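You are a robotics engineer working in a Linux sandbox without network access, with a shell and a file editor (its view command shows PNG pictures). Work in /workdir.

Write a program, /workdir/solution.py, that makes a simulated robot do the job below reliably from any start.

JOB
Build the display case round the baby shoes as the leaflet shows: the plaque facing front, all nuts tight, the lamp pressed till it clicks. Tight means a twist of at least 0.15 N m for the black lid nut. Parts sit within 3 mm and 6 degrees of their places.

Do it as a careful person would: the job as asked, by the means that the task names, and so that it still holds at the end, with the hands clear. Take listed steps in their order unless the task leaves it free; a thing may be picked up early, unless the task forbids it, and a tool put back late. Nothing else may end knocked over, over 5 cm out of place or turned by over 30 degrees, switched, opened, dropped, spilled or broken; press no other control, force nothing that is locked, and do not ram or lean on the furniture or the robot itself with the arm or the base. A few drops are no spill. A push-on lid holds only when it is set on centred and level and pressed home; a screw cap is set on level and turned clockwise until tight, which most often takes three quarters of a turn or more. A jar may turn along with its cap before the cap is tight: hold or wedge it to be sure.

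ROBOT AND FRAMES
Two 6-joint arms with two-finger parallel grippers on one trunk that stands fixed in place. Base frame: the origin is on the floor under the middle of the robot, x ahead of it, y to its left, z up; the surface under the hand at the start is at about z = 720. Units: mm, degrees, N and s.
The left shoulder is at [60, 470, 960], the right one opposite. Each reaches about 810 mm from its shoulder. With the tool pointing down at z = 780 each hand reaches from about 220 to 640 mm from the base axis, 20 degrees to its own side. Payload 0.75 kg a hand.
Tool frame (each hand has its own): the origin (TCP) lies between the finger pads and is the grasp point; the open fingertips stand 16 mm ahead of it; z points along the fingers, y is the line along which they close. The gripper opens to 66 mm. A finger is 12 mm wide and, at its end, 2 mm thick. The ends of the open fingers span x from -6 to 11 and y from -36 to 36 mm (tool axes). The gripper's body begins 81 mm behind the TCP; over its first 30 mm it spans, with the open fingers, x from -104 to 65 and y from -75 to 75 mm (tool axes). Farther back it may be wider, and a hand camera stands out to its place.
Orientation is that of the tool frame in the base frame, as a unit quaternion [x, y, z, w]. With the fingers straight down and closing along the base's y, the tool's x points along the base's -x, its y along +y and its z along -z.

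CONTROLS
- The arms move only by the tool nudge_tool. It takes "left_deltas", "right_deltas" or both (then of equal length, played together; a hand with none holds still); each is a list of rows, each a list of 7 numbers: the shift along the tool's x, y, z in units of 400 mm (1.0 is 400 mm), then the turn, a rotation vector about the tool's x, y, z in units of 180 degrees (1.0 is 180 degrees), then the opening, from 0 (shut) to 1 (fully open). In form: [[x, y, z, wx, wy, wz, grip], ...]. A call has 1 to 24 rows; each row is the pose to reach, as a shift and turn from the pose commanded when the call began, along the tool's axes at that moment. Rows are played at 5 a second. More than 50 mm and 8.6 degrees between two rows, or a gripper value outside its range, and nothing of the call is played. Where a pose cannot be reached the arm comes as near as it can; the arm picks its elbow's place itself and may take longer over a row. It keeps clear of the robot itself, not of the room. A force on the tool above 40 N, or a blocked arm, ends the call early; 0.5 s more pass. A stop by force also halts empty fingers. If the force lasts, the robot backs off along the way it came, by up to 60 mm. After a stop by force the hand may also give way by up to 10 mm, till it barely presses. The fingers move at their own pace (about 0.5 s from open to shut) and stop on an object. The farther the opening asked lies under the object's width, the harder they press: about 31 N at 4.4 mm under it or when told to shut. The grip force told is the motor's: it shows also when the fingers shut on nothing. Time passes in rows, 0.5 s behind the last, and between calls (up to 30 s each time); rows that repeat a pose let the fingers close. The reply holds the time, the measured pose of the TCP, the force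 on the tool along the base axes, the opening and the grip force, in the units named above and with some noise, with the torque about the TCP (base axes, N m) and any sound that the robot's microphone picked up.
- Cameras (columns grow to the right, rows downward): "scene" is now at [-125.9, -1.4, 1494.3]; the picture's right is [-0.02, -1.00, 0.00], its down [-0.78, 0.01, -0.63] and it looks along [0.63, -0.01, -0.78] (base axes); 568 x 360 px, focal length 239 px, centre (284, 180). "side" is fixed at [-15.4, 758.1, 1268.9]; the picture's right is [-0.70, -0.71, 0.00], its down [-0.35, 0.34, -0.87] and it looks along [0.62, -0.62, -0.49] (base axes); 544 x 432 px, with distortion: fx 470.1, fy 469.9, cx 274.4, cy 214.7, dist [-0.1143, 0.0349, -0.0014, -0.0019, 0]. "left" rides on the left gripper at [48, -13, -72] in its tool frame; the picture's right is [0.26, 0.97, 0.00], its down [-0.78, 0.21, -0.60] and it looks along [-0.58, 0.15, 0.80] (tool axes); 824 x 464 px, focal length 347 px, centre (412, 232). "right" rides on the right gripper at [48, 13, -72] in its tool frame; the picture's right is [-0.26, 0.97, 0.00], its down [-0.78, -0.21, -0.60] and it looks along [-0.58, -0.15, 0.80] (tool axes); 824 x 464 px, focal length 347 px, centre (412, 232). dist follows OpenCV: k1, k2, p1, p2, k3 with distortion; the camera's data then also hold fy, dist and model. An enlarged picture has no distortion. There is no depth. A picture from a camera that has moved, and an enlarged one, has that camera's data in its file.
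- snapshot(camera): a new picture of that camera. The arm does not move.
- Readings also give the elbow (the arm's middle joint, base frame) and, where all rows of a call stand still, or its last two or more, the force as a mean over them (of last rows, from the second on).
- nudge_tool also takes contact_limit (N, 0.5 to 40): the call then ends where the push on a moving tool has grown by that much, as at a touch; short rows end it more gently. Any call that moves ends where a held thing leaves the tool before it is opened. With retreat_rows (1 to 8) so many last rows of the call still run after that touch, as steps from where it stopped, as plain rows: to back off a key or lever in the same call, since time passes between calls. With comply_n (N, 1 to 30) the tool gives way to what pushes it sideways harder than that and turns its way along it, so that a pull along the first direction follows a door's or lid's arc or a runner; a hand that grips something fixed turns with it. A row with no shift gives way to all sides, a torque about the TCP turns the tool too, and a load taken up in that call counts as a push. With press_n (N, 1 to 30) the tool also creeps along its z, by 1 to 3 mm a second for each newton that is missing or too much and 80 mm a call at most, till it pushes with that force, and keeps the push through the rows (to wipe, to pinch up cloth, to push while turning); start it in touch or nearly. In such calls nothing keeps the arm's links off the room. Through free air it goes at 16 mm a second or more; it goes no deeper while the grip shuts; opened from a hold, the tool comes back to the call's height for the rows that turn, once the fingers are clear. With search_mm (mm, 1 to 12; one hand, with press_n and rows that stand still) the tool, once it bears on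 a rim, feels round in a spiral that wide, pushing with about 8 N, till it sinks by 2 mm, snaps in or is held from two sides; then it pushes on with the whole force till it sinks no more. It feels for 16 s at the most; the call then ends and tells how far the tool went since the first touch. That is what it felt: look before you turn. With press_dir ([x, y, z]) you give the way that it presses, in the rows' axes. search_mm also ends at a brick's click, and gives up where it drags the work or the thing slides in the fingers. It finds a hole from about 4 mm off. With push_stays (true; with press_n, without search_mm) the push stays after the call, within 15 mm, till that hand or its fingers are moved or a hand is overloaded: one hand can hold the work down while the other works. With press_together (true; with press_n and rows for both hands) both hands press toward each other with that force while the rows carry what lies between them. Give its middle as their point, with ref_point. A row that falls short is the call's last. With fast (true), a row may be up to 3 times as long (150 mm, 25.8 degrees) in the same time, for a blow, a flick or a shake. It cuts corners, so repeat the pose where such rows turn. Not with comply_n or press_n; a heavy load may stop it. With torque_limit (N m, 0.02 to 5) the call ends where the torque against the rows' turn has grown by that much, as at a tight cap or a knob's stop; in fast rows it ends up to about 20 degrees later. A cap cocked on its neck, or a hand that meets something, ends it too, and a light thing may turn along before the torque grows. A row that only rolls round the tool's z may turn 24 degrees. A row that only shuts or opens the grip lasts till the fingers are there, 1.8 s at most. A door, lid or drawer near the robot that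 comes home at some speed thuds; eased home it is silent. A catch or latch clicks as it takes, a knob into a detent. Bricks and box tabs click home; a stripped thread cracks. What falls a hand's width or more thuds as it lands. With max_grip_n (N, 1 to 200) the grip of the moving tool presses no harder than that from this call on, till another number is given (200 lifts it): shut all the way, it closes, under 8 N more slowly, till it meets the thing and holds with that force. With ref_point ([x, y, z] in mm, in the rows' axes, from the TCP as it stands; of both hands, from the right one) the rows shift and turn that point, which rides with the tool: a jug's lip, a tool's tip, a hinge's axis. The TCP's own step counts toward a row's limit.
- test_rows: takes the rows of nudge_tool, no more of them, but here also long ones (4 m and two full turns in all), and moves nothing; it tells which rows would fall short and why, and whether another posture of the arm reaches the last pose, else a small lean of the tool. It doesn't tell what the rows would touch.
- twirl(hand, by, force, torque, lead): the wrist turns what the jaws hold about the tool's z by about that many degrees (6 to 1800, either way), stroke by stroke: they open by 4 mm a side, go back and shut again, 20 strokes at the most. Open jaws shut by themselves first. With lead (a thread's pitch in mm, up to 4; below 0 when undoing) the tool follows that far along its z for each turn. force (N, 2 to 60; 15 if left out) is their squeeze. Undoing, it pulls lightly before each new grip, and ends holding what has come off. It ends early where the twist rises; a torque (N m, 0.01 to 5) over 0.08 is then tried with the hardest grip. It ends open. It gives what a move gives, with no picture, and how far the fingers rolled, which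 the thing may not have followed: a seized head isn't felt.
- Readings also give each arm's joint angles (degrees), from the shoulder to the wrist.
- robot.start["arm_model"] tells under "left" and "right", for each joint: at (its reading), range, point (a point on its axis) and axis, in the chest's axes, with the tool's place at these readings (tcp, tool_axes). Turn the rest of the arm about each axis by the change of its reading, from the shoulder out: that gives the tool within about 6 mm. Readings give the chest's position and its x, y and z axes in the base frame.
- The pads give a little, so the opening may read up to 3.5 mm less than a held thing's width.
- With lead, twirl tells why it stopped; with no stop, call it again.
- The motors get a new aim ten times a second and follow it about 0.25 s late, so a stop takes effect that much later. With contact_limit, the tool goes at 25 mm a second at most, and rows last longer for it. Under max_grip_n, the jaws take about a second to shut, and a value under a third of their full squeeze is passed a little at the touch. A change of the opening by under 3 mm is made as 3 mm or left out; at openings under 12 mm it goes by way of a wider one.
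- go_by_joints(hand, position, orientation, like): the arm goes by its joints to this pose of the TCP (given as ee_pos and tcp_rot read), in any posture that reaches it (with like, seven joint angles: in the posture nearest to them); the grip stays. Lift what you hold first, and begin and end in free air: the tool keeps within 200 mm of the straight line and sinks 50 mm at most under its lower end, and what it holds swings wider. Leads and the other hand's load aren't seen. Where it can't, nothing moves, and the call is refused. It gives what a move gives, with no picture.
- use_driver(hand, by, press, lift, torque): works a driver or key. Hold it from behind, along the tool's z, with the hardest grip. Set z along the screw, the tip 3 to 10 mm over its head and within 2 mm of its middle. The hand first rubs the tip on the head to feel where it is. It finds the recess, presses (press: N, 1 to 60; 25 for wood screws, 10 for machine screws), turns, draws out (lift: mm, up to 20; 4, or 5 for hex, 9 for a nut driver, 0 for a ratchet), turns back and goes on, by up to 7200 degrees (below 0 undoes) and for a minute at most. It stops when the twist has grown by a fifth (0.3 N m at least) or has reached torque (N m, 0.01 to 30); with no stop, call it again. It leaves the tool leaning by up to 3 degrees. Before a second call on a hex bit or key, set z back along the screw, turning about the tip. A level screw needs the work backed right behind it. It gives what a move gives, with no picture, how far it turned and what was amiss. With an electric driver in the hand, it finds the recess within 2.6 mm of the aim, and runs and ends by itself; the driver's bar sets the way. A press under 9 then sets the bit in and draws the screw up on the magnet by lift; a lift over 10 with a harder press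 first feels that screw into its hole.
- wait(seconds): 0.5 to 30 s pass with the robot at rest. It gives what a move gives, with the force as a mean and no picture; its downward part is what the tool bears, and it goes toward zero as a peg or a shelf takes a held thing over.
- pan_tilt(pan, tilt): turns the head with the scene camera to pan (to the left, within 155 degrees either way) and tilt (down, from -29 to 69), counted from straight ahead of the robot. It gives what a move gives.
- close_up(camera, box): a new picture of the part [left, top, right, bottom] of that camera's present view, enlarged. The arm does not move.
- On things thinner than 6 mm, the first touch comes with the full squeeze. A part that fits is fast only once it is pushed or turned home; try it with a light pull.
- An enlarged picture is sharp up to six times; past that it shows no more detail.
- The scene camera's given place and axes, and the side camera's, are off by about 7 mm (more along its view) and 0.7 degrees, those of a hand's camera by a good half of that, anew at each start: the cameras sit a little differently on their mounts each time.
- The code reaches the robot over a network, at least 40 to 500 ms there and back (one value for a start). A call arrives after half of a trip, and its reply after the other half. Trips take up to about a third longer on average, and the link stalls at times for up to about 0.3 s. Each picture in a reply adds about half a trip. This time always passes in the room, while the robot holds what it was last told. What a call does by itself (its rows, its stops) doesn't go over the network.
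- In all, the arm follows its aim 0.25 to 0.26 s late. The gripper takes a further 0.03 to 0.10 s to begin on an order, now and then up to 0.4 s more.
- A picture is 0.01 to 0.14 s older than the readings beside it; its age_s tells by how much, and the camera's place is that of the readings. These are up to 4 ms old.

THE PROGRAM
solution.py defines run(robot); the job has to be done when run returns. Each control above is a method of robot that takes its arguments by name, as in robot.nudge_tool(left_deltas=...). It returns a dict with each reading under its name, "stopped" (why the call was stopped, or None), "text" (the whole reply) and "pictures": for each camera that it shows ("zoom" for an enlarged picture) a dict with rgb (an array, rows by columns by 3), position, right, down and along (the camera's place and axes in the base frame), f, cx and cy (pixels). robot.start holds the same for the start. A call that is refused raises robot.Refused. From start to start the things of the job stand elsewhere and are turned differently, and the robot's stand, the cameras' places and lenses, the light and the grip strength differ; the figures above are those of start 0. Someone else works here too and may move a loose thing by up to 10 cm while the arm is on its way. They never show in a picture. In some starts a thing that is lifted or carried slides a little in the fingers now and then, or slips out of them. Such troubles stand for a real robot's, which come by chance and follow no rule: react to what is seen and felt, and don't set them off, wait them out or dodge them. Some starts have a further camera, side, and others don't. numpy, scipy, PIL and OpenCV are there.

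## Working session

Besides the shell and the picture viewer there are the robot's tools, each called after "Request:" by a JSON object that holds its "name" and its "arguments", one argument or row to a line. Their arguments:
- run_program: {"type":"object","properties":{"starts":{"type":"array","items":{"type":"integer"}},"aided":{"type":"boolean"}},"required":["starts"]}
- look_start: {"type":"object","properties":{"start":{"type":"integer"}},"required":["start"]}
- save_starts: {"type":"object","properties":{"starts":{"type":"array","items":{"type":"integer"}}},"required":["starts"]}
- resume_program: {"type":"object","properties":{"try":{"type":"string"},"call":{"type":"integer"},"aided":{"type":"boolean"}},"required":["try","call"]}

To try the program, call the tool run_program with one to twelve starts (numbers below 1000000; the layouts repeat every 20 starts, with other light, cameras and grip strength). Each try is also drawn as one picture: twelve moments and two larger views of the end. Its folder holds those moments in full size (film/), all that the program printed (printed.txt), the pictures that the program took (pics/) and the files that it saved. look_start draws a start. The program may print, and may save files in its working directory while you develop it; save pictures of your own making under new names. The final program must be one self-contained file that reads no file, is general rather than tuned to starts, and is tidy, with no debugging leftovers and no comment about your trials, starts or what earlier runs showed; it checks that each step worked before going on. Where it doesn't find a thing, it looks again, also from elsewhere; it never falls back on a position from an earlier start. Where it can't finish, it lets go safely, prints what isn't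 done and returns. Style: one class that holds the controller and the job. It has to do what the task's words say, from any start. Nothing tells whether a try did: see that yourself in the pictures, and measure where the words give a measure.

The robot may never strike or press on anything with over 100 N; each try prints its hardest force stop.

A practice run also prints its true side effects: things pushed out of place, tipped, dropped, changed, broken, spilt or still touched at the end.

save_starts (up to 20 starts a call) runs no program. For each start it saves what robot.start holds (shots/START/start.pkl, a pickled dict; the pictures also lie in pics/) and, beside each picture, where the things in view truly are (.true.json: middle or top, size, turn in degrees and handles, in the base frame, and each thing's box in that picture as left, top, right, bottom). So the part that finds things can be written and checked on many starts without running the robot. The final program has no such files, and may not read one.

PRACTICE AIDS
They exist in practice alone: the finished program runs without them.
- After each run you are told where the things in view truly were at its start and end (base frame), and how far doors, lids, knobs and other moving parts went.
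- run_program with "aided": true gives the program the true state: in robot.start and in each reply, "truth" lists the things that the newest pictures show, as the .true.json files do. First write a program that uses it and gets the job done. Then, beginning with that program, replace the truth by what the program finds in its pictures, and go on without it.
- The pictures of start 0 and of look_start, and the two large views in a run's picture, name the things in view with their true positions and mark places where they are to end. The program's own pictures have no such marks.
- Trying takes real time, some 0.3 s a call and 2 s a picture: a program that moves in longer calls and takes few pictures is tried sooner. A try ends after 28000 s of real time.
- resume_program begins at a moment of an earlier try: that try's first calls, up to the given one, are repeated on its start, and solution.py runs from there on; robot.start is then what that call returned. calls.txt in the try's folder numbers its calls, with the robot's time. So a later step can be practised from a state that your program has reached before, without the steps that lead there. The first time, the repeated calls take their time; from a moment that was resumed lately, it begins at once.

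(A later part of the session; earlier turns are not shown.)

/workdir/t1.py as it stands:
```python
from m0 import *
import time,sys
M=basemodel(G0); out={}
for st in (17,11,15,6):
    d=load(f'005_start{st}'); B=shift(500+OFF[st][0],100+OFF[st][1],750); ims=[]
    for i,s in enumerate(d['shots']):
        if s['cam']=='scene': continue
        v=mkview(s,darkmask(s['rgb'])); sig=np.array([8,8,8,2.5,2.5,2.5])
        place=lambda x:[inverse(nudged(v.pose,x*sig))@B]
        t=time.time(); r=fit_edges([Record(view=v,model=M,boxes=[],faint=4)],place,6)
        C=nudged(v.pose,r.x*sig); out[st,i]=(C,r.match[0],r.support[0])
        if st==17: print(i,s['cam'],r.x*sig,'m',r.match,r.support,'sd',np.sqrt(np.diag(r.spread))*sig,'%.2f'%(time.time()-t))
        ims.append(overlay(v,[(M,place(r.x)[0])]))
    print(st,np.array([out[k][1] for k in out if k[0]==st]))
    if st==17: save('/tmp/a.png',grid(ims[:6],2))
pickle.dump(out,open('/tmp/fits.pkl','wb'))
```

```bash
cd /workdir && sed -n 617,705p runs/022_start288/log.txt | cut -c1-220; ls runs/022_start288/ov | tail -30
```

```text
[482 t684] PLAN short pane [   0. -105.    0.] right tilt 0.0 hold [ 0.  0. 57.] cost 0.18  
[486 t695]      see right base ok m0.73 n30 [ 0.2  0.7 -0.1  0.  -0.2 -0. ] sd [0.2 0.7 0.6 0.1 0.2 0.1]
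[486 t695]      see right post ok m0.87 n146 [-0.7  0.3  0.8  0.1  0.1 -0.2] sd [0.8 0.1 0.5 0.1 0.2 0.2]
[486 t695]      see right post ok m0.66 n76 [-1.2 -0.2 -0.5 -0.  -0.   0.3] sd [1.8 0.2 1.  0.2 0.3 0.3]
[486 t695]      see right short pane ok m0.70 n86 [ 0.1 -0.1  0.4  0.5 -0.6  0.1] sd [0.7 0.1 0.9 0.1 0.7 0.1]
[488 t697]      see right post ok m0.58 n14 [-0.2  0.1 -0.  -0.  -0.  -0. ] sd [1.  0.8 1.  0.3 0.3 0.3]
[488 t697]      see right short pane ok m0.73 n113 [0.1 0.3 0.5 0.2 0.2 0. ] sd [0.7 0.1 0.7 0.1 0.6 0.1]
[491 t702]   closed off [ 0.1  0.4  0.1  0.   0.  -0.1] gap 2.9 force 28.7 [0.7 0.  0. ]
[493 t704]      see right base ok m0.66 n33 [ 0.5  0.7 -0.7 -0.  -0.1 -0.1] sd [0.5 0.6 0.5 0.1 0.1 0.1]
[493 t704]      see right post ok m0.89 n139 [-1.6 -1.4 -1.3 -0.  -0.1  0.2] sd [0.7 0.5 0.6 0.2 0.2 0.2]
[493 t704]      see right short pane ok m0.80 n58 [-0.  -0.2  0.1 -0.2 -0.6 -0.2] sd [1.  0.1 0.7 0.1 0.8 0.2]
[494 t705] DROP short pane [ 561.8 -284.6  743.2] [0. 0. 1.]
[495 t706] SETBACK dropped on purpose
[497 t708]      see scene base ok m0.69 n92 [-0.2  0.7  0.6 -0.  -0.1  0.1] sd [0.4 0.1 0.6 0.1 0.1 0.1]
[505 t712]      see scene base ok m0.75 n65 [-0.4  0.   0.5  0.  -0.   0. ] sd [0.5 0.1 0.7 0.1 0.1 0.1]
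[507 t723]      see right base ok m0.72 n47 [-0.5 -0.2 -0.6  0.  -0.   0. ] sd [0.3 0.6 0.7 0.2 0.1 0.1]
[507 t723]      see right post ok m0.85 n83 [ 0.5  0.4 -0.5 -0.2 -0.  -0.2] sd [0.9 0.3 1.  0.2 0.3 0.3]
[507 t723]      see right post ok m0.86 n52 [-0.4 -0.4 -0.4 -0.  -0.1 -0. ] sd [0.9 0.9 1.  0.3 0.3 0.3]
[509 t728]      see right base ok m0.69 n26 [ 0.3  0.2 -0.4  0.1 -0.  -0.1] sd [1.3 0.6 0.9 0.2 0.2 0.2]
[512 t736]      see right base ok m0.57 n55 [-0.1 -0.3 -1.3 -0.1 -0.2 -0.1] sd [0.3 0.2 0.5 0.1 0.1 0.1]
[512 t736]      see right post ok m0.91 n132 [-0.1  0.4  0.5 -0.2  0.3 -0.3] sd [0.3 0.4 0.5 0.2 0.1 0.2]
[512 t736]      see right post ok m0.85 n75 [-0.1 -0.3 -0.3 -0.  -0.1  0. ] sd [0.3 1.  1.  0.3 0.2 0.3]
[514 t739]      see right base ok m0.67 n79 [ 0.4  0.3  0.7  0.1 -0.1  0.1] sd [0.1 0.1 0.3 0.1 0.1 0.1]
[514 t739]      see right post ok m0.85 n135 [ 1.   0.2 -2.5  0.1  0.3 -0.1] sd [0.3 0.1 0.4 0.1 0.2 0.2]
[514 t739]      see right post ok m0.89 n97 [ 0.  -0.2  0.2  0.1 -0.1 -0.1] sd [0.3 0.5 0.6 0.2 0.1 0.2]
[514 t739]      see right post ok m0.84 n79 [ 1.   0.3 -0.7 -0.   0.   0.1] sd [1.  0.5 0.9 0.2 0.3 0.3]
[516 t744]      see right base NO m0.58 n7 [ 0.   0.4  1.   0.1  0.  -0. ] sd [1.9 1.1 0.9 0.2 0.2 0.2]
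[518 t750] found short pane [  14.5 -424.1  -31.8] [-0. -0.  1.] [-0.  1.  0.] right 0.65 60.18
[520 t753]      see scene base ok m0.72 n55 [-0.2  0.   0.3  0.  -0.   0. ] sd [0.6 0.1 0.8 0.1 0.1 0.1]
[520 t753]      see scene short pane NO m0.00 n39 [-0.9  0.  -0.   0.  -0.   0. ] sd [6.3 4.3 3.3 2.  2.  6. ]
[522 t758]      see right base ok m0.73 n32 [-0.4  0.2 -1.3 -0.1 -0.1  0.1] sd [0.5 1.1 0.5 0.1 0.2 0.1]
[522 t758]      see right post ok m0.68 n116 [ 1.1 -0.8 -0.5 -0.  -0.  -0.1] sd [1.8 0.4 0.4 0.2 0.3 0.3]
[522 t758]      see right post ok m0.56 n59 [-3.8  1.  -2.1  0.  -0.2 -0.2] sd [2.8 0.5 0.5 0.3 0.3 0.3]
[522 t758]      see right post ok m0.70 n120 [-0.4 -0.1 -0.4  0.2  0.1 -0. ] sd [1.7 0.3 0.4 0.2 0.3 0.3]
[522 t758]      see right post ok m0.72 n81 [ 1.7 -0.  -1.  -0.2  0.1  0. ] sd [2.7 0.3 0.5 0.2 0.3 0.3]
[522 t758]      see right short pane NO m0.04 n48 [-10.4   0.4   0.1  -0.4   0.1  -0.6] sd [1.5 2.2 1.7 1.5 1.6 2.5]
[522 t758] PLAN short pane [   0. -105.    0.] right tilt 0.0 hold [ 0.  0. 57.] cost 0.08  
[524 t762]      see right short pane ok m0.78 n84 [ 0.5  3.7 -0.3 -1.8 -0.4 -0.1] sd [0.7 0.1 1.  0.1 0.7 0.1]
[526 t765]      see right short pane ok m0.75 n110 [ 0.  -0.7 -2.4 -4.4 -0.1 -0. ] sd [0.7 0.1 0.7 0.1 0.9 0.1]
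[529 t769] SETBACK the short pane is not where it was
[531 t771]      see scene base ok m0.70 n92 [-0.4 -0.1  0.5  0.  -0.1  0.1] sd [0.4 0.1 0.6 0.1 0.1 0.1]
[539 t774]      see scene base ok m0.75 n65 [-0.4  0.   0.5  0.  -0.   0. ] sd [0.5 0.1 0.7 0.1 0.1 0.1]
[541 t783] found short pane [  62.8 -424.3  -31.8] [-0. -0.  1.] [-0.  1.  0.] right 0.63 64.85
[543 t787]      see scene base ok m0.70 n60 [-0.2  0.   0.3  0.  -0.  -0. ] sd [0.6 0.1 0.8 0.1 0.1 0.1]
[543 t787]      see scene short pane NO m0.00 n40 [10.   1.4 -0.  -0.   0.  -3.2] sd [8.2 4.1 3.3 2.  2.  5.1]
[545 t792]      see right base ok m0.73 n32 [-0.6  0.1 -0.3 -0.  -0.1  0.1] sd [0.5 1.1 0.5 0.1 0.2 0.1]
[545 t792]      see right post ok m0.73 n114 [ 0.1  0.5 -0.3 -0.  -0.1 -0. ] sd [1.8 0.2 0.4 0.2 0.3 0.3]
[545 t792]      see right post ok m0.57 n66 [-2.4  1.  -1.2 -0.1 -0.1 -0.2] sd [2.8 0.3 0.5 0.3 0.3 0.3]
[545 t792]      see right post ok m0.73 n78 [-0.6 -0.5 -0.4  0.1  0.1 -0. ] sd [1.8 0.4 0.5 0.2 0.3 0.3]
[545 t792]      see right post ok m0.73 n77 [ 1.2  0.3 -0.7 -0.1  0.   0.1] sd [2.6 0.5 0.5 0.2 0.3 0.3]
[545 t792]      see right short pane NO m0.06 n48 [-12.7   0.5   0.6  -0.3  -0.   -0.6] sd [1.1 1.9 1.1 1.5 1.5 2.4]
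[545 t792] PLAN short pane [   0. -105.    0.] right tilt 0.0 hold [ 0.  0. 57.] cost 0.08  
[547 t796]      see right short pane ok m0.79 n86 [ 0.4  3.8 -0.  -2.  -0.4 -0.1] sd [0.7 0.1 0.9 0.1 0.7 0.1]
[549 t799]      see right short pane ok m0.72 n111 [-0.  -0.8 -1.5 -4.   0.3  0.1] sd [0.7 0.1 0.7 0.1 0.7 0.1]
[552 t803] SETBACK the short pane is not where it was
[554 t805]      see scene base ok m0.70 n93 [-0.4 -0.   0.6  0.  -0.1  0. ] sd [0.4 0.1 0.5 0.1 0.1 0.1]
[562 t808]      see scene base ok m0.75 n65 [-0.4  0.   0.5  0.  -0.   0. ] sd [0.5 0.1 0.7 0.1 0.1 0.1]
[564 t818] found short pane [  33.7 -424.3  -31.6] [ 0. -0.  1.] [-0.  1.  0.] right 0.64 68.32
[566 t821]      see scene base ok m0.72 n56 [-0.4 -0.   0.4  0.  -0.   0. ] sd [0.6 0.1 0.8 0.1 0.1 0.1]
[566 t821]      see scene short pane NO m0.00 n40 [-0.  0. -0. -0.  0.  0.] sd [12.8  4.3  3.3  2.   2.   6. ]
[568 t826]      see right base ok m0.74 n35 [-0.4  0.1 -0.3 -0.  -0.   0. ] sd [0.5 1.1 0.5 0.1 0.2 0.1]
[568 t826]      see right post ok m0.68 n116 [ 1.  -0.2 -0.6 -0.1 -0.1 -0.1] sd [1.8 0.3 0.4 0.2 0.3 0.3]
[568 t826]      see right post ok m0.59 n65 [-2.9  0.5 -1.4  0.1 -0.1 -0.1] sd [2.8 0.4 0.5 0.3 0.3 0.3]
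[568 t826]      see right post ok m0.70 n123 [-0.7 -0.3 -0.4  0.1  0.1 -0.1] sd [1.7 0.3 0.4 0.2 0.3 0.3]
[568 t826]      see right post ok m0.70 n83 [ 0.5 -0.2 -0.5  0.   0.1 -0. ] sd [2.6 0.4 0.5 0.2 0.3 0.3]
[568 t826]      see right short pane NO m0.07 n49 [ 8.3 -0.   0.4  0.   0.3 -0. ] sd [1.7 2.8 2.  1.6 1.4 2.2]
[568 t826] PLAN short pane [   0. -105.    0.] right tilt -25.0 hold [ 0.   0.  59.3] cost 0.99  
[570 t831]      see right short pane ok m0.81 n85 [-0.5  3.1 -0.7 -2.4 -0.3 -0.1] sd [0.3 0.1 0.9 0.1 0.5 0.1]
[572 t833]      see right short pane ok m0.76 n117 [-0.6  0.1 -1.6 -3.5 -0.7  0.1] sd [0.3 0.1 0.7 0.1 0.5 0. ]
[575 t838] SETBACK the short pane is not where it was
[577 t840]      see scene base ok m0.70 n93 [-0.4 -0.   0.5  0.  -0.1  0. ] sd [0.4 0.1 0.5 0.1 0.1 0.1]
[585 t843]      see scene base ok m0.75 n65 [-0.4  0.   0.5  0.  -0.   0. ] sd [0.5 0.1 0.7 0.1 0.1 0.1]
[587 t852] found short pane [  86.2 -424.5  -32.1] [ 0. -0.  1.] [0. 1. 0.] right 0.6 57.14
[589 t857]      see scene base ok m0.71 n60 [-0.3  0.   0.4  0.  -0.   0. ] sd [0.6 0.1 0.8 0.1 0.1 0.1]
[589 t857]      see scene short pane NO m0.00 n39 [-0.  0. -0. -0.  0.  0.] sd [12.8  4.3  3.3  2.   2.   6. ]
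[591 t861]      see right base ok m0.72 n27 [ 0.3  0.1 -1.  -0.1 -0.  -0. ] sd [0.5 1.1 0.5 0.1 0.2 0.1]
[591 t861]      see right post ok m0.71 n88 [ 0.8  1.1 -0.6 -0.1 -0.1 -0.1] sd [1.8 0.2 0.4 0.2 0.3 0.3]
[591 t861]      see right post ok m0.59 n42 [-2.2 -0.3 -1.2  0.1 -0.1  0.1] sd [2.8 0.4 0.5 0.3 0.3 0.3]
[591 t861]      see right post ok m0.71 n75 [ 0.6  0.1 -0.4 -0.   0.   0. ] sd [2.7 0.6 0.5 0.3 0.3 0.3]
[591 t861]      see right short pane NO m0.04 n48 [-7.2  0.7  0.3 -0.3 -0.  -0.2] sd [1.8 2.9 2.1 1.7 1.8 2.8]
[591 t861] PLAN short pane [   0. -105.    0.] right tilt -10.0 hold [ 0.  0. 58.] cost 0.35  
[593 t866]      see right short pane ok m0.80 n84 [ 0.3  3.6  0.  -1.7 -0.3  0.1] sd [0.6 0.1 1.  0.1 0.7 0.1]
[595 t868]      see right short pane ok m0.72 n113 [-0.5 -0.9 -0.9 -3.9  0.5 -0. ] sd [0.7 0.1 0.9 0.1 0.8 0.1]
[598 t873] SETBACK the short pane is not where it was
[598 t873] FAIL the short pane is not where it was
[600 t878] END cpu 54.46
0481.jpg
0482.jpg
0486.jpg
0488.jpg
0493.jpg
0497.jpg
0507.jpg
0509.jpg
0512.jpg
0514.jpg
0516.jpg
0520.jpg
0522.jpg
0524.jpg
0526.jpg
0531.jpg
0543.jpg
0545.jpg
0547.jpg
0549.jpg
0554.jpg
0566.jpg
0568.jpg
0570.jpg
0572.jpg
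0577.jpg
0589.jpg
0591.jpg
0593.jpg
0595.jpg
```

```bash
cd /workdir && python3 dev/sheet.py /tmp/a.jpg runs/022_start288 0507 0509 0522 0524 -c 2 -s 1; cat dev/log.py; cat dev/r1.py; cat dev/ck.py; cat /tmp/t1.py
```

```text
import pickle,time,os,traceback
np.set_printoptions(precision=1,suppress=True,linewidth=220)
class Spy:
    def __init__(s,robot,job): s.r,s.job,s.n,s.t=robot,job,0,0; s.start=robot.start; s.Refused=robot.Refused
    def __getattr__(s,name):
        def call(**kw):
            r=getattr(s.r,name)(**kw); s.n+=1; s.t=r.get('time_s',s.t)
            extra={k:v for k,v in kw.items() if k not in('left_deltas','right_deltas','position','orientation','press_dir','camera','box')}
            if name not in('snapshot','close_up'):
                txt=' | '.join(l for l in r['text'].splitlines() if l.strip() and 'joints allow' not in l and not l.startswith(('time_s','left_','right_','chest','head pan')))
                if r['stopped'] or 'heard' in r['text'] or 'out of reach' in r['text']: s.job.note('   CALL',name,extra,'stopped',r['stopped'],txt[:500])
            return r
        return call
_fit=fit_edges
def fit_edges(view,model,*a,**k):
    Dev.used=model; return _fit(view,model,*a,**k)
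class Dev(DisplayCase):
    def __init__(s,robot):
        s.f=open('log.txt','w'); os.makedirs('ov',exist_ok=True); s.robot=Spy(robot,s); s.cur=None; s.kept=[]; s.moves=[]
        if 'scene' not in robot.start.get('pictures',{}): robot.start['pictures']=pickle.load(open('/workdir/shots/0/start.pkl','rb'))['pictures']
        super().__init__(s.robot)
    def note(s,*a):
        print(f'[{s.robot.n} t{s.robot.t:.0f}]',*[np.round(x,2) if isinstance(x,(float,np.floating)) else x for x in a],file=s.f,flush=True)
    def snapshot(s,camera,box=None):
        v=super().snapshot(camera,box); v.n=s.robot.n; return v
    def sight(s,view,thing,model=None):
        f=super().sight(view,thing,model); f.view,f.thing,f.model=view,thing,s.used; s.last=f; return f
    def believe(s,fit): s.last=fit; super().believe(fit)
    def observe(s,view,thing,loose=None,errors=None,model=None):
        start=inverse(where(view.camera))@where(thing)
        ok=super().observe(view,thing,loose,errors,model); f=s.last
        if f.shown>0: s.note('     see',view.camera.name,thing.kind.name,'ok' if ok else 'NO',f'm{f.match:.2f} n{f.shown:.0f}',f.step,'sd',np.sqrt(np.diag(f.doubt)))
        if hasattr(view,'n') and f.shown>0:
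            to=inverse(where(view.camera))
            solids=apply(to,np.vstack([s.obstacles(thing,True)]+[s.arm_solids(a,a.camera is not view.camera) for a in s.arms if thing.parent is not a.tool]))
            if s.cur is None or s.cur[0] is not view: s.cur=(view,np.ascontiguousarray(view.image[...,::-1]))
            im=s.cur[1]
            for u in visible_samples(view,f.model,f.pose,solids,5).pixels.round().astype(int): im[u[1]:u[1]+2,u[0]:u[0]+2]=((0,255,0) if thing is s.base else (255,255,0)) if ok else (0,0,255)
            cv2.putText(im,str(view.n),(4,20),0,.7,(255,0,255),2); cv2.imwrite(f'ov/{view.n:04d}.jpg',im,[1,85])
            s.kept.append(dict(n=view.n,f=view.f,centre=view.centre,name=thing.kind.name,start=start,prior=f.prior,pose=f.pose,ok=ok,match=f.match,solids=solids.astype(np.float32),held=any(a.held is thing for a in s.arms),cam=view.camera.name,gap=[a.gap for a in s.arms],tool=[to@where(a.tool) for a in s.arms]))
        return ok
    def plan(s,things,spot):
        p=super().plan(things,spot)
        if p: s.note('PLAN',spot.kind.name,spot.seats[0][:3,3],p.arm.name,'tilt',-np.degrees(np.arcsin(p.grasp[2,0])),'hold',apply(p.grasp,PAD),'cost',p.cost,'pass' if p.passing else '', 'relay' if p.spot is not spot else '')
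        return p
    def follow(s,arm,poses,learn=True,**o):
        q0,tr=arm.joints.copy(),arm.trim.copy(); r=super().follow(arm,poses,learn,**o)
        s.moves.append(dict(n=s.robot.n,arm=arm.name,q0=q0,want=s.joints_for(arm,poses[-1]),prev=s.joints_for(arm,poses[-2]) if len(poses)>1 else q0,got=arm.joints.copy(),aim=backward(arm.shoulder,arm.command),trim=tr,learn=learn,miss=where(arm.tool)[:3,3]-poses[-1][:3,3],k=len(poses),held=arm.held and arm.held.kind.name,F=r[arm.name+'_force'],M=r[arm.name+'_torque'],step=arm.in_step))
        return r
    def save(s):
        class P(pickle.Pickler):
            def persistent_id(_,o): return next((k for k,v in globals().items() if v is o),None) if isinstance(o,Record) and hasattr(o,'period') else None
        for a in s.arms: a.reply={k:v for k,v in a.reply.items() if k!='pictures'}
        P(open(f'ck{s.robot.n}.pkl','wb')).dump(({k:v for k,v in vars(s).items() if k not in('f','robot','cur','kept','last','moves','steps','survey','calibrate')},[[(p.thing,p.done,p.rest) for p in st] for st in s.steps],s.robot.n))
    def load(s,path):
        class U(pickle.Unpickler):
            def persistent_load(_,k): return globals()[k]
        d,th,s.robot.n=U(open(path,'rb')).load(); vars(s).update(d)
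        for t in s.things+s.lost: vars(t).setdefault('known',True); vars(t).setdefault('askew',False); vars(t).setdefault('home',None); vars(t).setdefault('seen',True)
        for st,t in zip(s.steps,th):
            for p,x in zip(st,t): p.thing,p.done,p.rest=x
    def finish(s):
        pickle.dump(s.moves,open('moves.pkl','wb'))
        pickle.dump(s.kept,open('kept.pkl','wb')); s.note('END cpu',time.process_time())
    def persist(s,work,*a,**k):
        if work!=s.complete: return super().persist(work,*a,**k)
        spot=a[0]
        if spot.done: return
        s.save()
        try: super().persist(work,*a,tries=5)
        except RuntimeError as e: s.note('FAIL',e); raise
    drops=()
    def pick(s,plan):
        super().pick(plan)
        if s.robot.n>2100: raise KeyboardInterrupt
        s.picked=getattr(s,'picked',[])+[plan.thing.kind.name]
        for name,nth,tilt,axis,rise,aside in s.drops:
            if name==plan.thing.kind.name and s.picked.count(name)==nth:
                if axis is Z: s.base.pose=shift(*aside)@s.base.pose@spin(Z,tilt); s.note('DROP base belief'); continue
                arm=plan.arm; at=where(arm.tool); p=shift(*aside,rise)@frame(at[:3,3])@(spin(Y,tilt)@frame(turn=at[:3,:3]) if axis is None else frame(turn=at[:3,:3])@spin(axis,tilt))
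                s.move(arm,s.within_reach(arm,p)); s.note('DROP',name,where(plan.thing)[:3,3],where(plan.thing)[:3,2])
                arm.held=None; s.set_opening(arm,min(66,arm.gap+(3 if plan.thing.kind.pane else 40))); s.lose(plan.thing); raise RuntimeError('dropped on purpose')
def attempt(job,resume=None):
    if resume: job.load(resume); job.survey=lambda:None; job.calibrate=lambda a:None; sv=vars(job).copy()
    try: job.build()
    except (Exception,KeyboardInterrupt): job.note('CRASH',traceback.format_exc()); print(traceback.format_exc())
    finally: job.finish()
DROPS={
 284:[('plaque',1,25,None,10,(-20,140)),('lid',1,0,None,-12,(4,-3))],
 286:[('shoe',2,20,X,30,(0,0)),('short pane',1,0,None,-14,(0,0))],
 288:[('green panel',1,0,None,-14,(0,8)),('short pane',2,0,None,-20,(0,-14))],
 290:[('plaque',1,-25,None,10,(-10,100)),('long pane',1,0,None,-14,(0,0))],
 291:[('post',2,8,Z,0,(30,-50))],
 296:[('plaque',1,-25,None,10,(-30,80))],
}
def run(robot):
    Dev.drops=DROPS.get(int(os.getcwd().split('start')[-1]) if 'start' in os.getcwd() else 0,())
    attempt(Dev(robot))
"""load a checkpoint offline: from ck import *; j=load('017_start220',136)"""
import glob,pickle,sys,os
exec(compile(''.join(open(f).read() for f in sorted(glob.glob('/workdir/src/[a-z]_*.py')) if not f.endswith('z_run.py')),'sol','exec'))
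np.set_printoptions(precision=1,suppress=True,linewidth=200)
def load(run,n):
    j=DisplayCase(Record(start=pickle.load(open('/workdir/shots/0/start.pkl','rb')))); j.note=lambda *a:None
    class U(pickle.Unpickler):
        def persistent_load(_,k): return globals()[k]
    d,th,_=U(open(f'/workdir/runs/{run}/ck{n}.pkl','rb')).load(); vars(j).update(d)
    for st,t in zip(j.steps,th):
        for p,x in zip(st,t): p.thing,p.done,p.rest=x
    for t in j.things+j.lost: vars(t).setdefault('known',True); vars(t).setdefault('askew',False); vars(t).setdefault('home',None); vars(t).setdefault('seen',True)
    return j
exec(open('/workdir/dev/test_letter.py').read().split("if __name__")[0])
d='/workdir/runs/020_start221'
j=surveyed(d); print()
pl=[t for t in j.things if t.kind is PLAQUE][0]
for t in [t for t in j.things if t.kind is SHOE]: j.things=[x for x in j.things if x is not t]
j.lost=[]; j.lose(pl)
V=[as_view(pic(d+'/pics/'+f)) for f in ['142_scene.png']+[f'{k}_zoom.png' for k in range(143,149)]]
j.v=mosaic(V[0],V[1:]); v=j.overview(); j.see_case(v); t=time.time(); j.find_lost(v,j.area); print('\n',time.time()-t,where(pl))
spot=j.steps[1][0]
t=time.time(); p=j.plan([pl],spot); print(time.time()-t)
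def show(p):
    if p is None: print(None); return
    pk=where(p.thing)@p.grasp; st=where(j.base)@p.seat@p.grasp
    print(p.arm.name,round(p.cost,1),'relay' if p.spot is not spot else 'direct','pass' if p.passing else '','pick z',pk[:3,2],'x',pk[:3,0],'set z',st[:3,2],'at',p.seat[:3,3],yaw_of(p.seat),'span',span(PLAQUE,p.grasp),p.opening)
show(p)
sys.exit()
for flip in (shift(),spin(X,180),spin(Y,180),spin(Z,180)):
    for yaw in (0,45,90):
        pl.pose=frame(apply(home,[0,0,16]))@spin(Z,yaw)@frame(turn=home[:3,:3])@flip@shift(z=-16); t=time.time(); p=j.plan([pl],spot); print(round(time.time()-t,1),end=' '); show(p)
```

View /tmp/a.jpg

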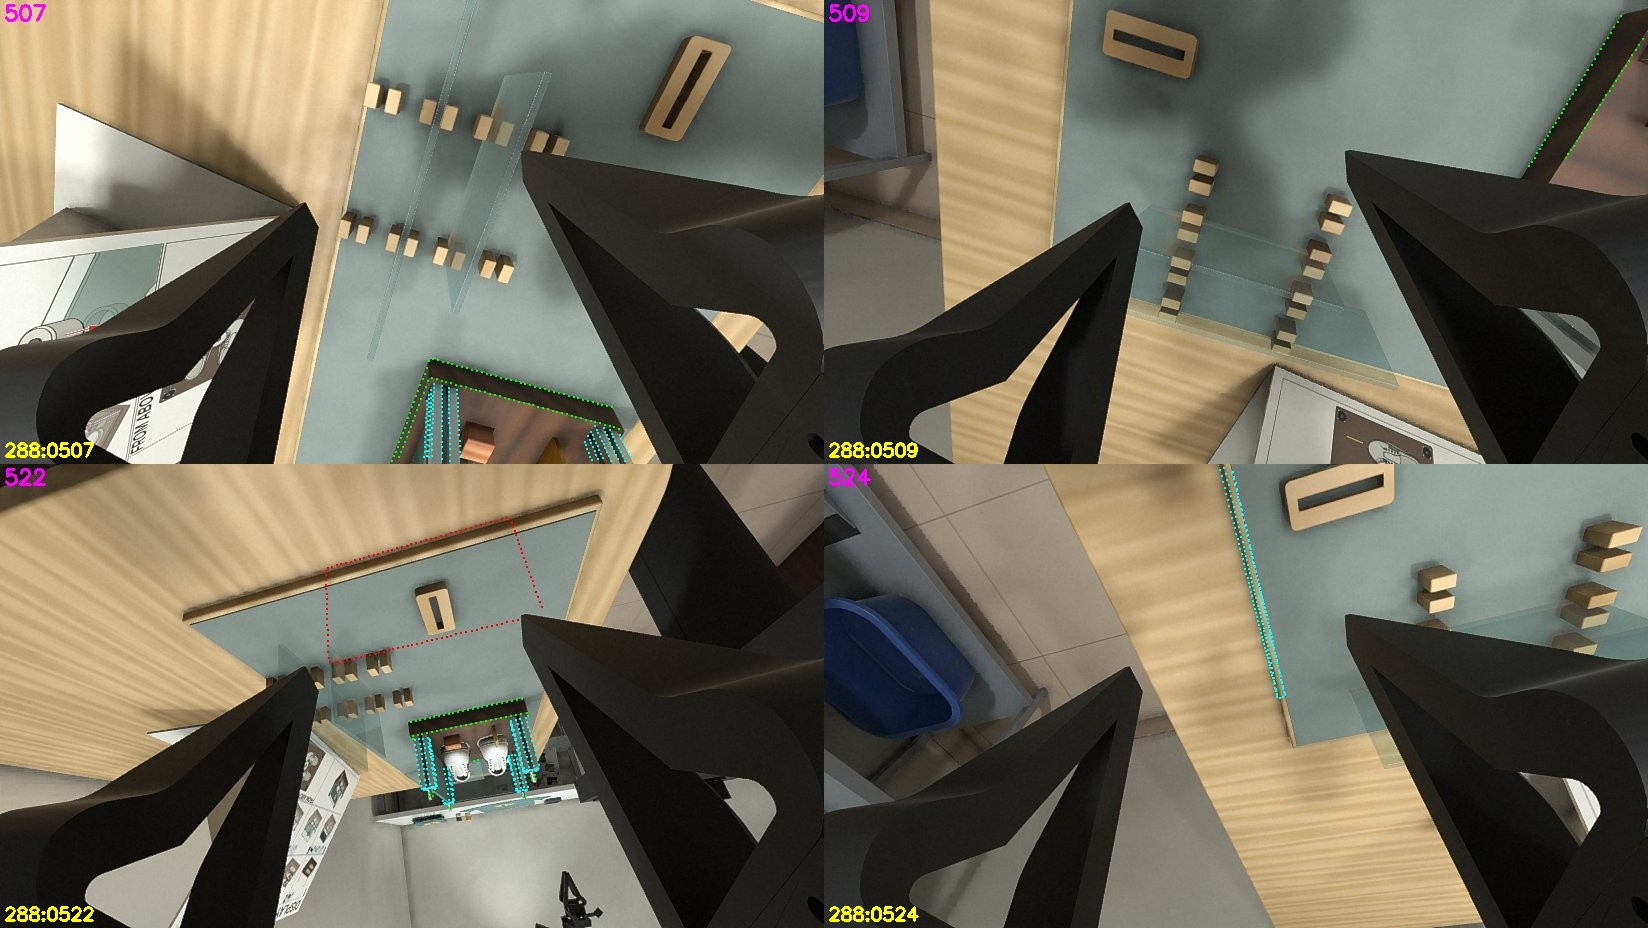

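```bash
cd /workdir && cat dev/test_letter.py | head -40; ls runs/022_start288/ck*; ls runs/022_start288/pics | sed -n '/^49[6-9]\|^50[0-9]/p'; cat src/d_views.py
```

```text
import sys,time,glob,pickle
sys.path.insert(0,'/workdir/dev'); sys.path.insert(0,'/workdir')
from ovw import pic,overview_files
src=''.join(open(f).read() for f in sorted(glob.glob('/workdir/src/[a-i]_*.py'))); exec(compile(src,'sol','exec'))
np.set_printoptions(precision=1,suppress=True,linewidth=200)
start=pickle.load(open('/workdir/shots/0/start.pkl','rb'))
class T(DisplayCase):
    def note(self,*a):
        if a[0]=='lettering' or a[0]=='found' and a[1]=='plaque': print('   ',*a,end='')
    def turn_head(self,pan): pass
    def overview(self):
        v=self.v; self.head=self.head or self.admit(node(None,v.pose,name='scene',lens=v),[7,7,10,.7,.7,.7]); v.camera=self.head
        for a in self.arms:
            a.joints=backward(a.shoulder,shift(300,520*a.side,1020)@DOWN)
            for s,ax,q in zip(a.seats,JOINT_AXES,a.joints): s.turn=spin(ax,q)
        return v
def surveyed(d):
    V=[as_view(pic(f)) for f in overview_files(d)]; j=T(Record(start=start)); j.v=mosaic(V[0],V[1:]); j.survey(); return j
if __name__=='__main__':
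  KIT[:]=[(PLAQUE,1)]
  for d in sum([sorted(glob.glob('/workdir/runs/'+a)) for a in sys.argv[1:]],[]):
    try: print(d[-12:],end=''); j=surveyed(d); print(' front',where(j.things[2])[:3,1]*-1)
    except Exception as e: print(repr(e))
runs/022_start288/ck122.pkl
runs/022_start288/ck148.pkl
runs/022_start288/ck187.pkl
runs/022_start288/ck227.pkl
runs/022_start288/ck270.pkl
runs/022_start288/ck30.pkl
runs/022_start288/ck312.pkl
runs/022_start288/ck400.pkl
runs/022_start288/ck482.pkl
runs/022_start288/ck56.pkl
runs/022_start288/ck95.pkl
496_left.json
496_left.png
498_zoom.json
498_zoom.png
499_zoom.json
499_zoom.png
500_left.json
500_left.png
502_zoom.json
502_zoom.png
503_zoom.json
503_zoom.png
504_left.json
504_left.png
507_zoom.json
507_zoom.png
508_zoom.json
508_zoom.png
509_left.json
509_left.png


# ---------------------------------------------------------------- pictures

def as_view(picture):
    left, _, right = np.linalg.svd(np.array([picture['right'], picture['down'], picture['along']], float).T)
    return Record(image=picture['rgb'], f=picture['f'], centre=np.array([picture['cx'], picture['cy']]) - 0.5,
                  pose=frame(picture['position'], left @ right))


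def pixels_of(view, points):
    return project(view, apply(inverse(view.pose), points))


def mosaic(whole, tiles):
    """One finer picture, made from a camera's whole view and enlarged parts of it."""
    def lens(view):
        return np.array([[view.f, 0, view.centre[0]], [0, view.f, view.centre[1]], [0, 0, 1]]) @ view.pose[:3, :3].T

    zoom = tiles[0].f / whole.f
    fine = Record(f=tiles[0].f, centre=(whole.centre + 0.5) * zoom - 0.5, pose=whole.pose)
    size = tuple(int(side * zoom) for side in whole.image.shape[1::-1])
    coarse = cv2.warpPerspective(whole.image, lens(fine) @ np.linalg.inv(lens(whole)), size, flags=cv2.INTER_CUBIC)
    fine.image = coarse.copy()
    for tile in tiles:
        warp = lens(fine) @ np.linalg.inv(lens(tile))
        part = cv2.warpPerspective(tile.image, warp, size, flags=cv2.INTER_CUBIC, borderMode=cv2.BORDER_REPLICATE)
        inside = cv2.warpPerspective(np.ones(tile.image.shape[:2], np.uint8), warp, size, flags=cv2.INTER_NEAREST) > 0
        fine.image[inside] = np.clip(part[inside] * (coarse[inside].mean(0) / part[inside].mean(0)), 0, 255)
    return fine


def edge_map(view, scale):
    """The view shrunk by this scale, with the direction of each pixel's colour slope in place of its colour."""
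    small = cv2.resize(view.image, None, fx=scale, fy=scale, interpolation=cv2.INTER_AREA)
    small = cv2.GaussianBlur(np.log(small.astype(np.float32) + 20), (0, 0), 0.8)
    slopes = np.dstack([cv2.Sobel(small, cv2.CV_32F, *order, scale=1 / 8) for order in ((1, 0), (0, 1))])
    slopes /= np.sqrt(np.sum(slopes ** 2, 2, keepdims=True) + 0.04 ** 2)
    return Record(image=slopes, f=view.f * scale, centre=(view.centre + 0.5) * scale - 0.5, pose=view.pose)


def likely_poses(view, model, grain, area, height, yaws, count, taken=NOTHING):
    """Upright poses at which the model's edges meet the picture's, best first.

    They lie within area (least and greatest x and y), but not where the solids taken stand.
    """
    low, high = np.array(area, float)
    distance = np.linalg.norm(np.r_[(low + high) / 2, height] - view.pose[:3, 3])
    slopes = edge_map(view, min(1.0, distance / view.f / grain * 1.5))
    to_camera, limit = inverse(view.pose), np.array(slopes.image.shape[1::-1]) - 1
    cells = np.ceil((high - low) / (distance / 3)).astype(int)
    size = (high - low) / cells
    offsets = np.array(np.meshgrid(*[np.arange(-side / 2, side / 2, grain) for side in size], [0.0])).reshape(3, -1).T
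    moves = (offsets @ to_camera[:3, :3].T).astype(np.float32)
    extent = np.ptp(model[:, :3], axis=0).max() * slopes.f / distance
    random, found = np.random.default_rng(0), []
    for cell in np.ndindex(*cells):
        middle, free = low + size * (np.array(cell) + 0.5), np.ones(len(moves), bool)
        for corner, sides in zip(taken[:, 0, :2], taken[:, 1:3, :2] - taken[:, :1, :2]):
            shares = (middle + offsets[:, :2] - corner) @ np.linalg.pinv(sides)
            free &= np.any((shares < 0) | (shares > 1), 1)
        for yaw in yaws:
            pose = shift(*middle, height) @ spin(Z, yaw)
            samples = visible_samples(slopes, model, to_camera @ pose, NOTHING, max(extent / 20, 1.5), whole=True)
            tones = np.where(samples.tones.any(1, keepdims=True), unit(samples.tones), BRIGHT)
            wanted = (samples.normals[:, :, None] * tones[:, None]).reshape(-1, 6).astype(np.float32)
            points = apply(to_camera @ pose, samples.points).astype(np.float32)
            chosen, order = np.flatnonzero(free), random.permutation(len(points))
            for some, keep in ((order[:14], len(moves) // 25 + 1), (order, 10 * count)):
                pixels = np.clip(np.rint(project(slopes, points[some] + moves[chosen, None])), 0, limit).astype(int)
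                answer = np.einsum('ijk,jk->ij', slopes.image[pixels[..., 1], pixels[..., 0]], wanted[some])
                answer = np.where(samples.tones[some].any(1), answer, np.abs(answer) - 0.1)
                score = answer @ samples.weights[some] / max(samples.weights[some].sum(), 1e-6)
                best = np.argsort(-score)[:keep]
                chosen, score = chosen[best], score[best]
            found.append(np.c_[score, middle + offsets[chosen, :2], np.full(len(score), yaw)])
    found, poses = np.vstack(found), []
    while len(poses) < count and len(found):
        _, x, y, yaw = found[found[:, 0].argmax()]
        poses.append(shift(x, y, height) @ spin(Z, yaw))
        found = found[np.hypot(found[:, 1] - x, found[:, 2] - y) > 4 * grain]
    return poses


def lettering(view, pose):
    """How much the light varies in a picture where a plaque at this pose has its first word; 0 if it faces away."""
    points = np.array([[(x, -2, z) for x in np.arange(-11, 11, 0.5)] for z in np.arange(21, 27, 0.5)])
    pixels = pixels_of(view, apply(pose, points)).astype(np.float32)
    light = np.log(cv2.remap(view.image, pixels, None, cv2.INTER_LINEAR).mean(2) + 20)
    return np.std(light - cv2.blur(light, (13, 1))) * (unit(apply(inverse(pose), view.pose[:3, 3]))[1] < -0.2)


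def true_way_round(view, pose):
    """The half turn, if any, that puts a plaque fitted at this pose the way round that its lettering tells.

    If its back shows, it is taken to stand upright or to have fallen forwards.
    """
    flips = [shift(z=16) @ turn @ shift(z=-16) for turn in (shift(), spin(X, 180), spin(Y, 180), spin(Z, 180))]
    flips = [flip for flip in flips if (pose @ flip)[2, 2] > -0.5]
    shows = [lettering(view, pose @ flip) for flip in flips]
    if max(shows) > 0.03:
        return flips[np.argmax(shows)]
    return max(flips, key=lambda flip: unit((inverse(pose @ flip) @ view.pose)[:3, 3])[1] * 3 - (pose @ flip)[0, 2])
```

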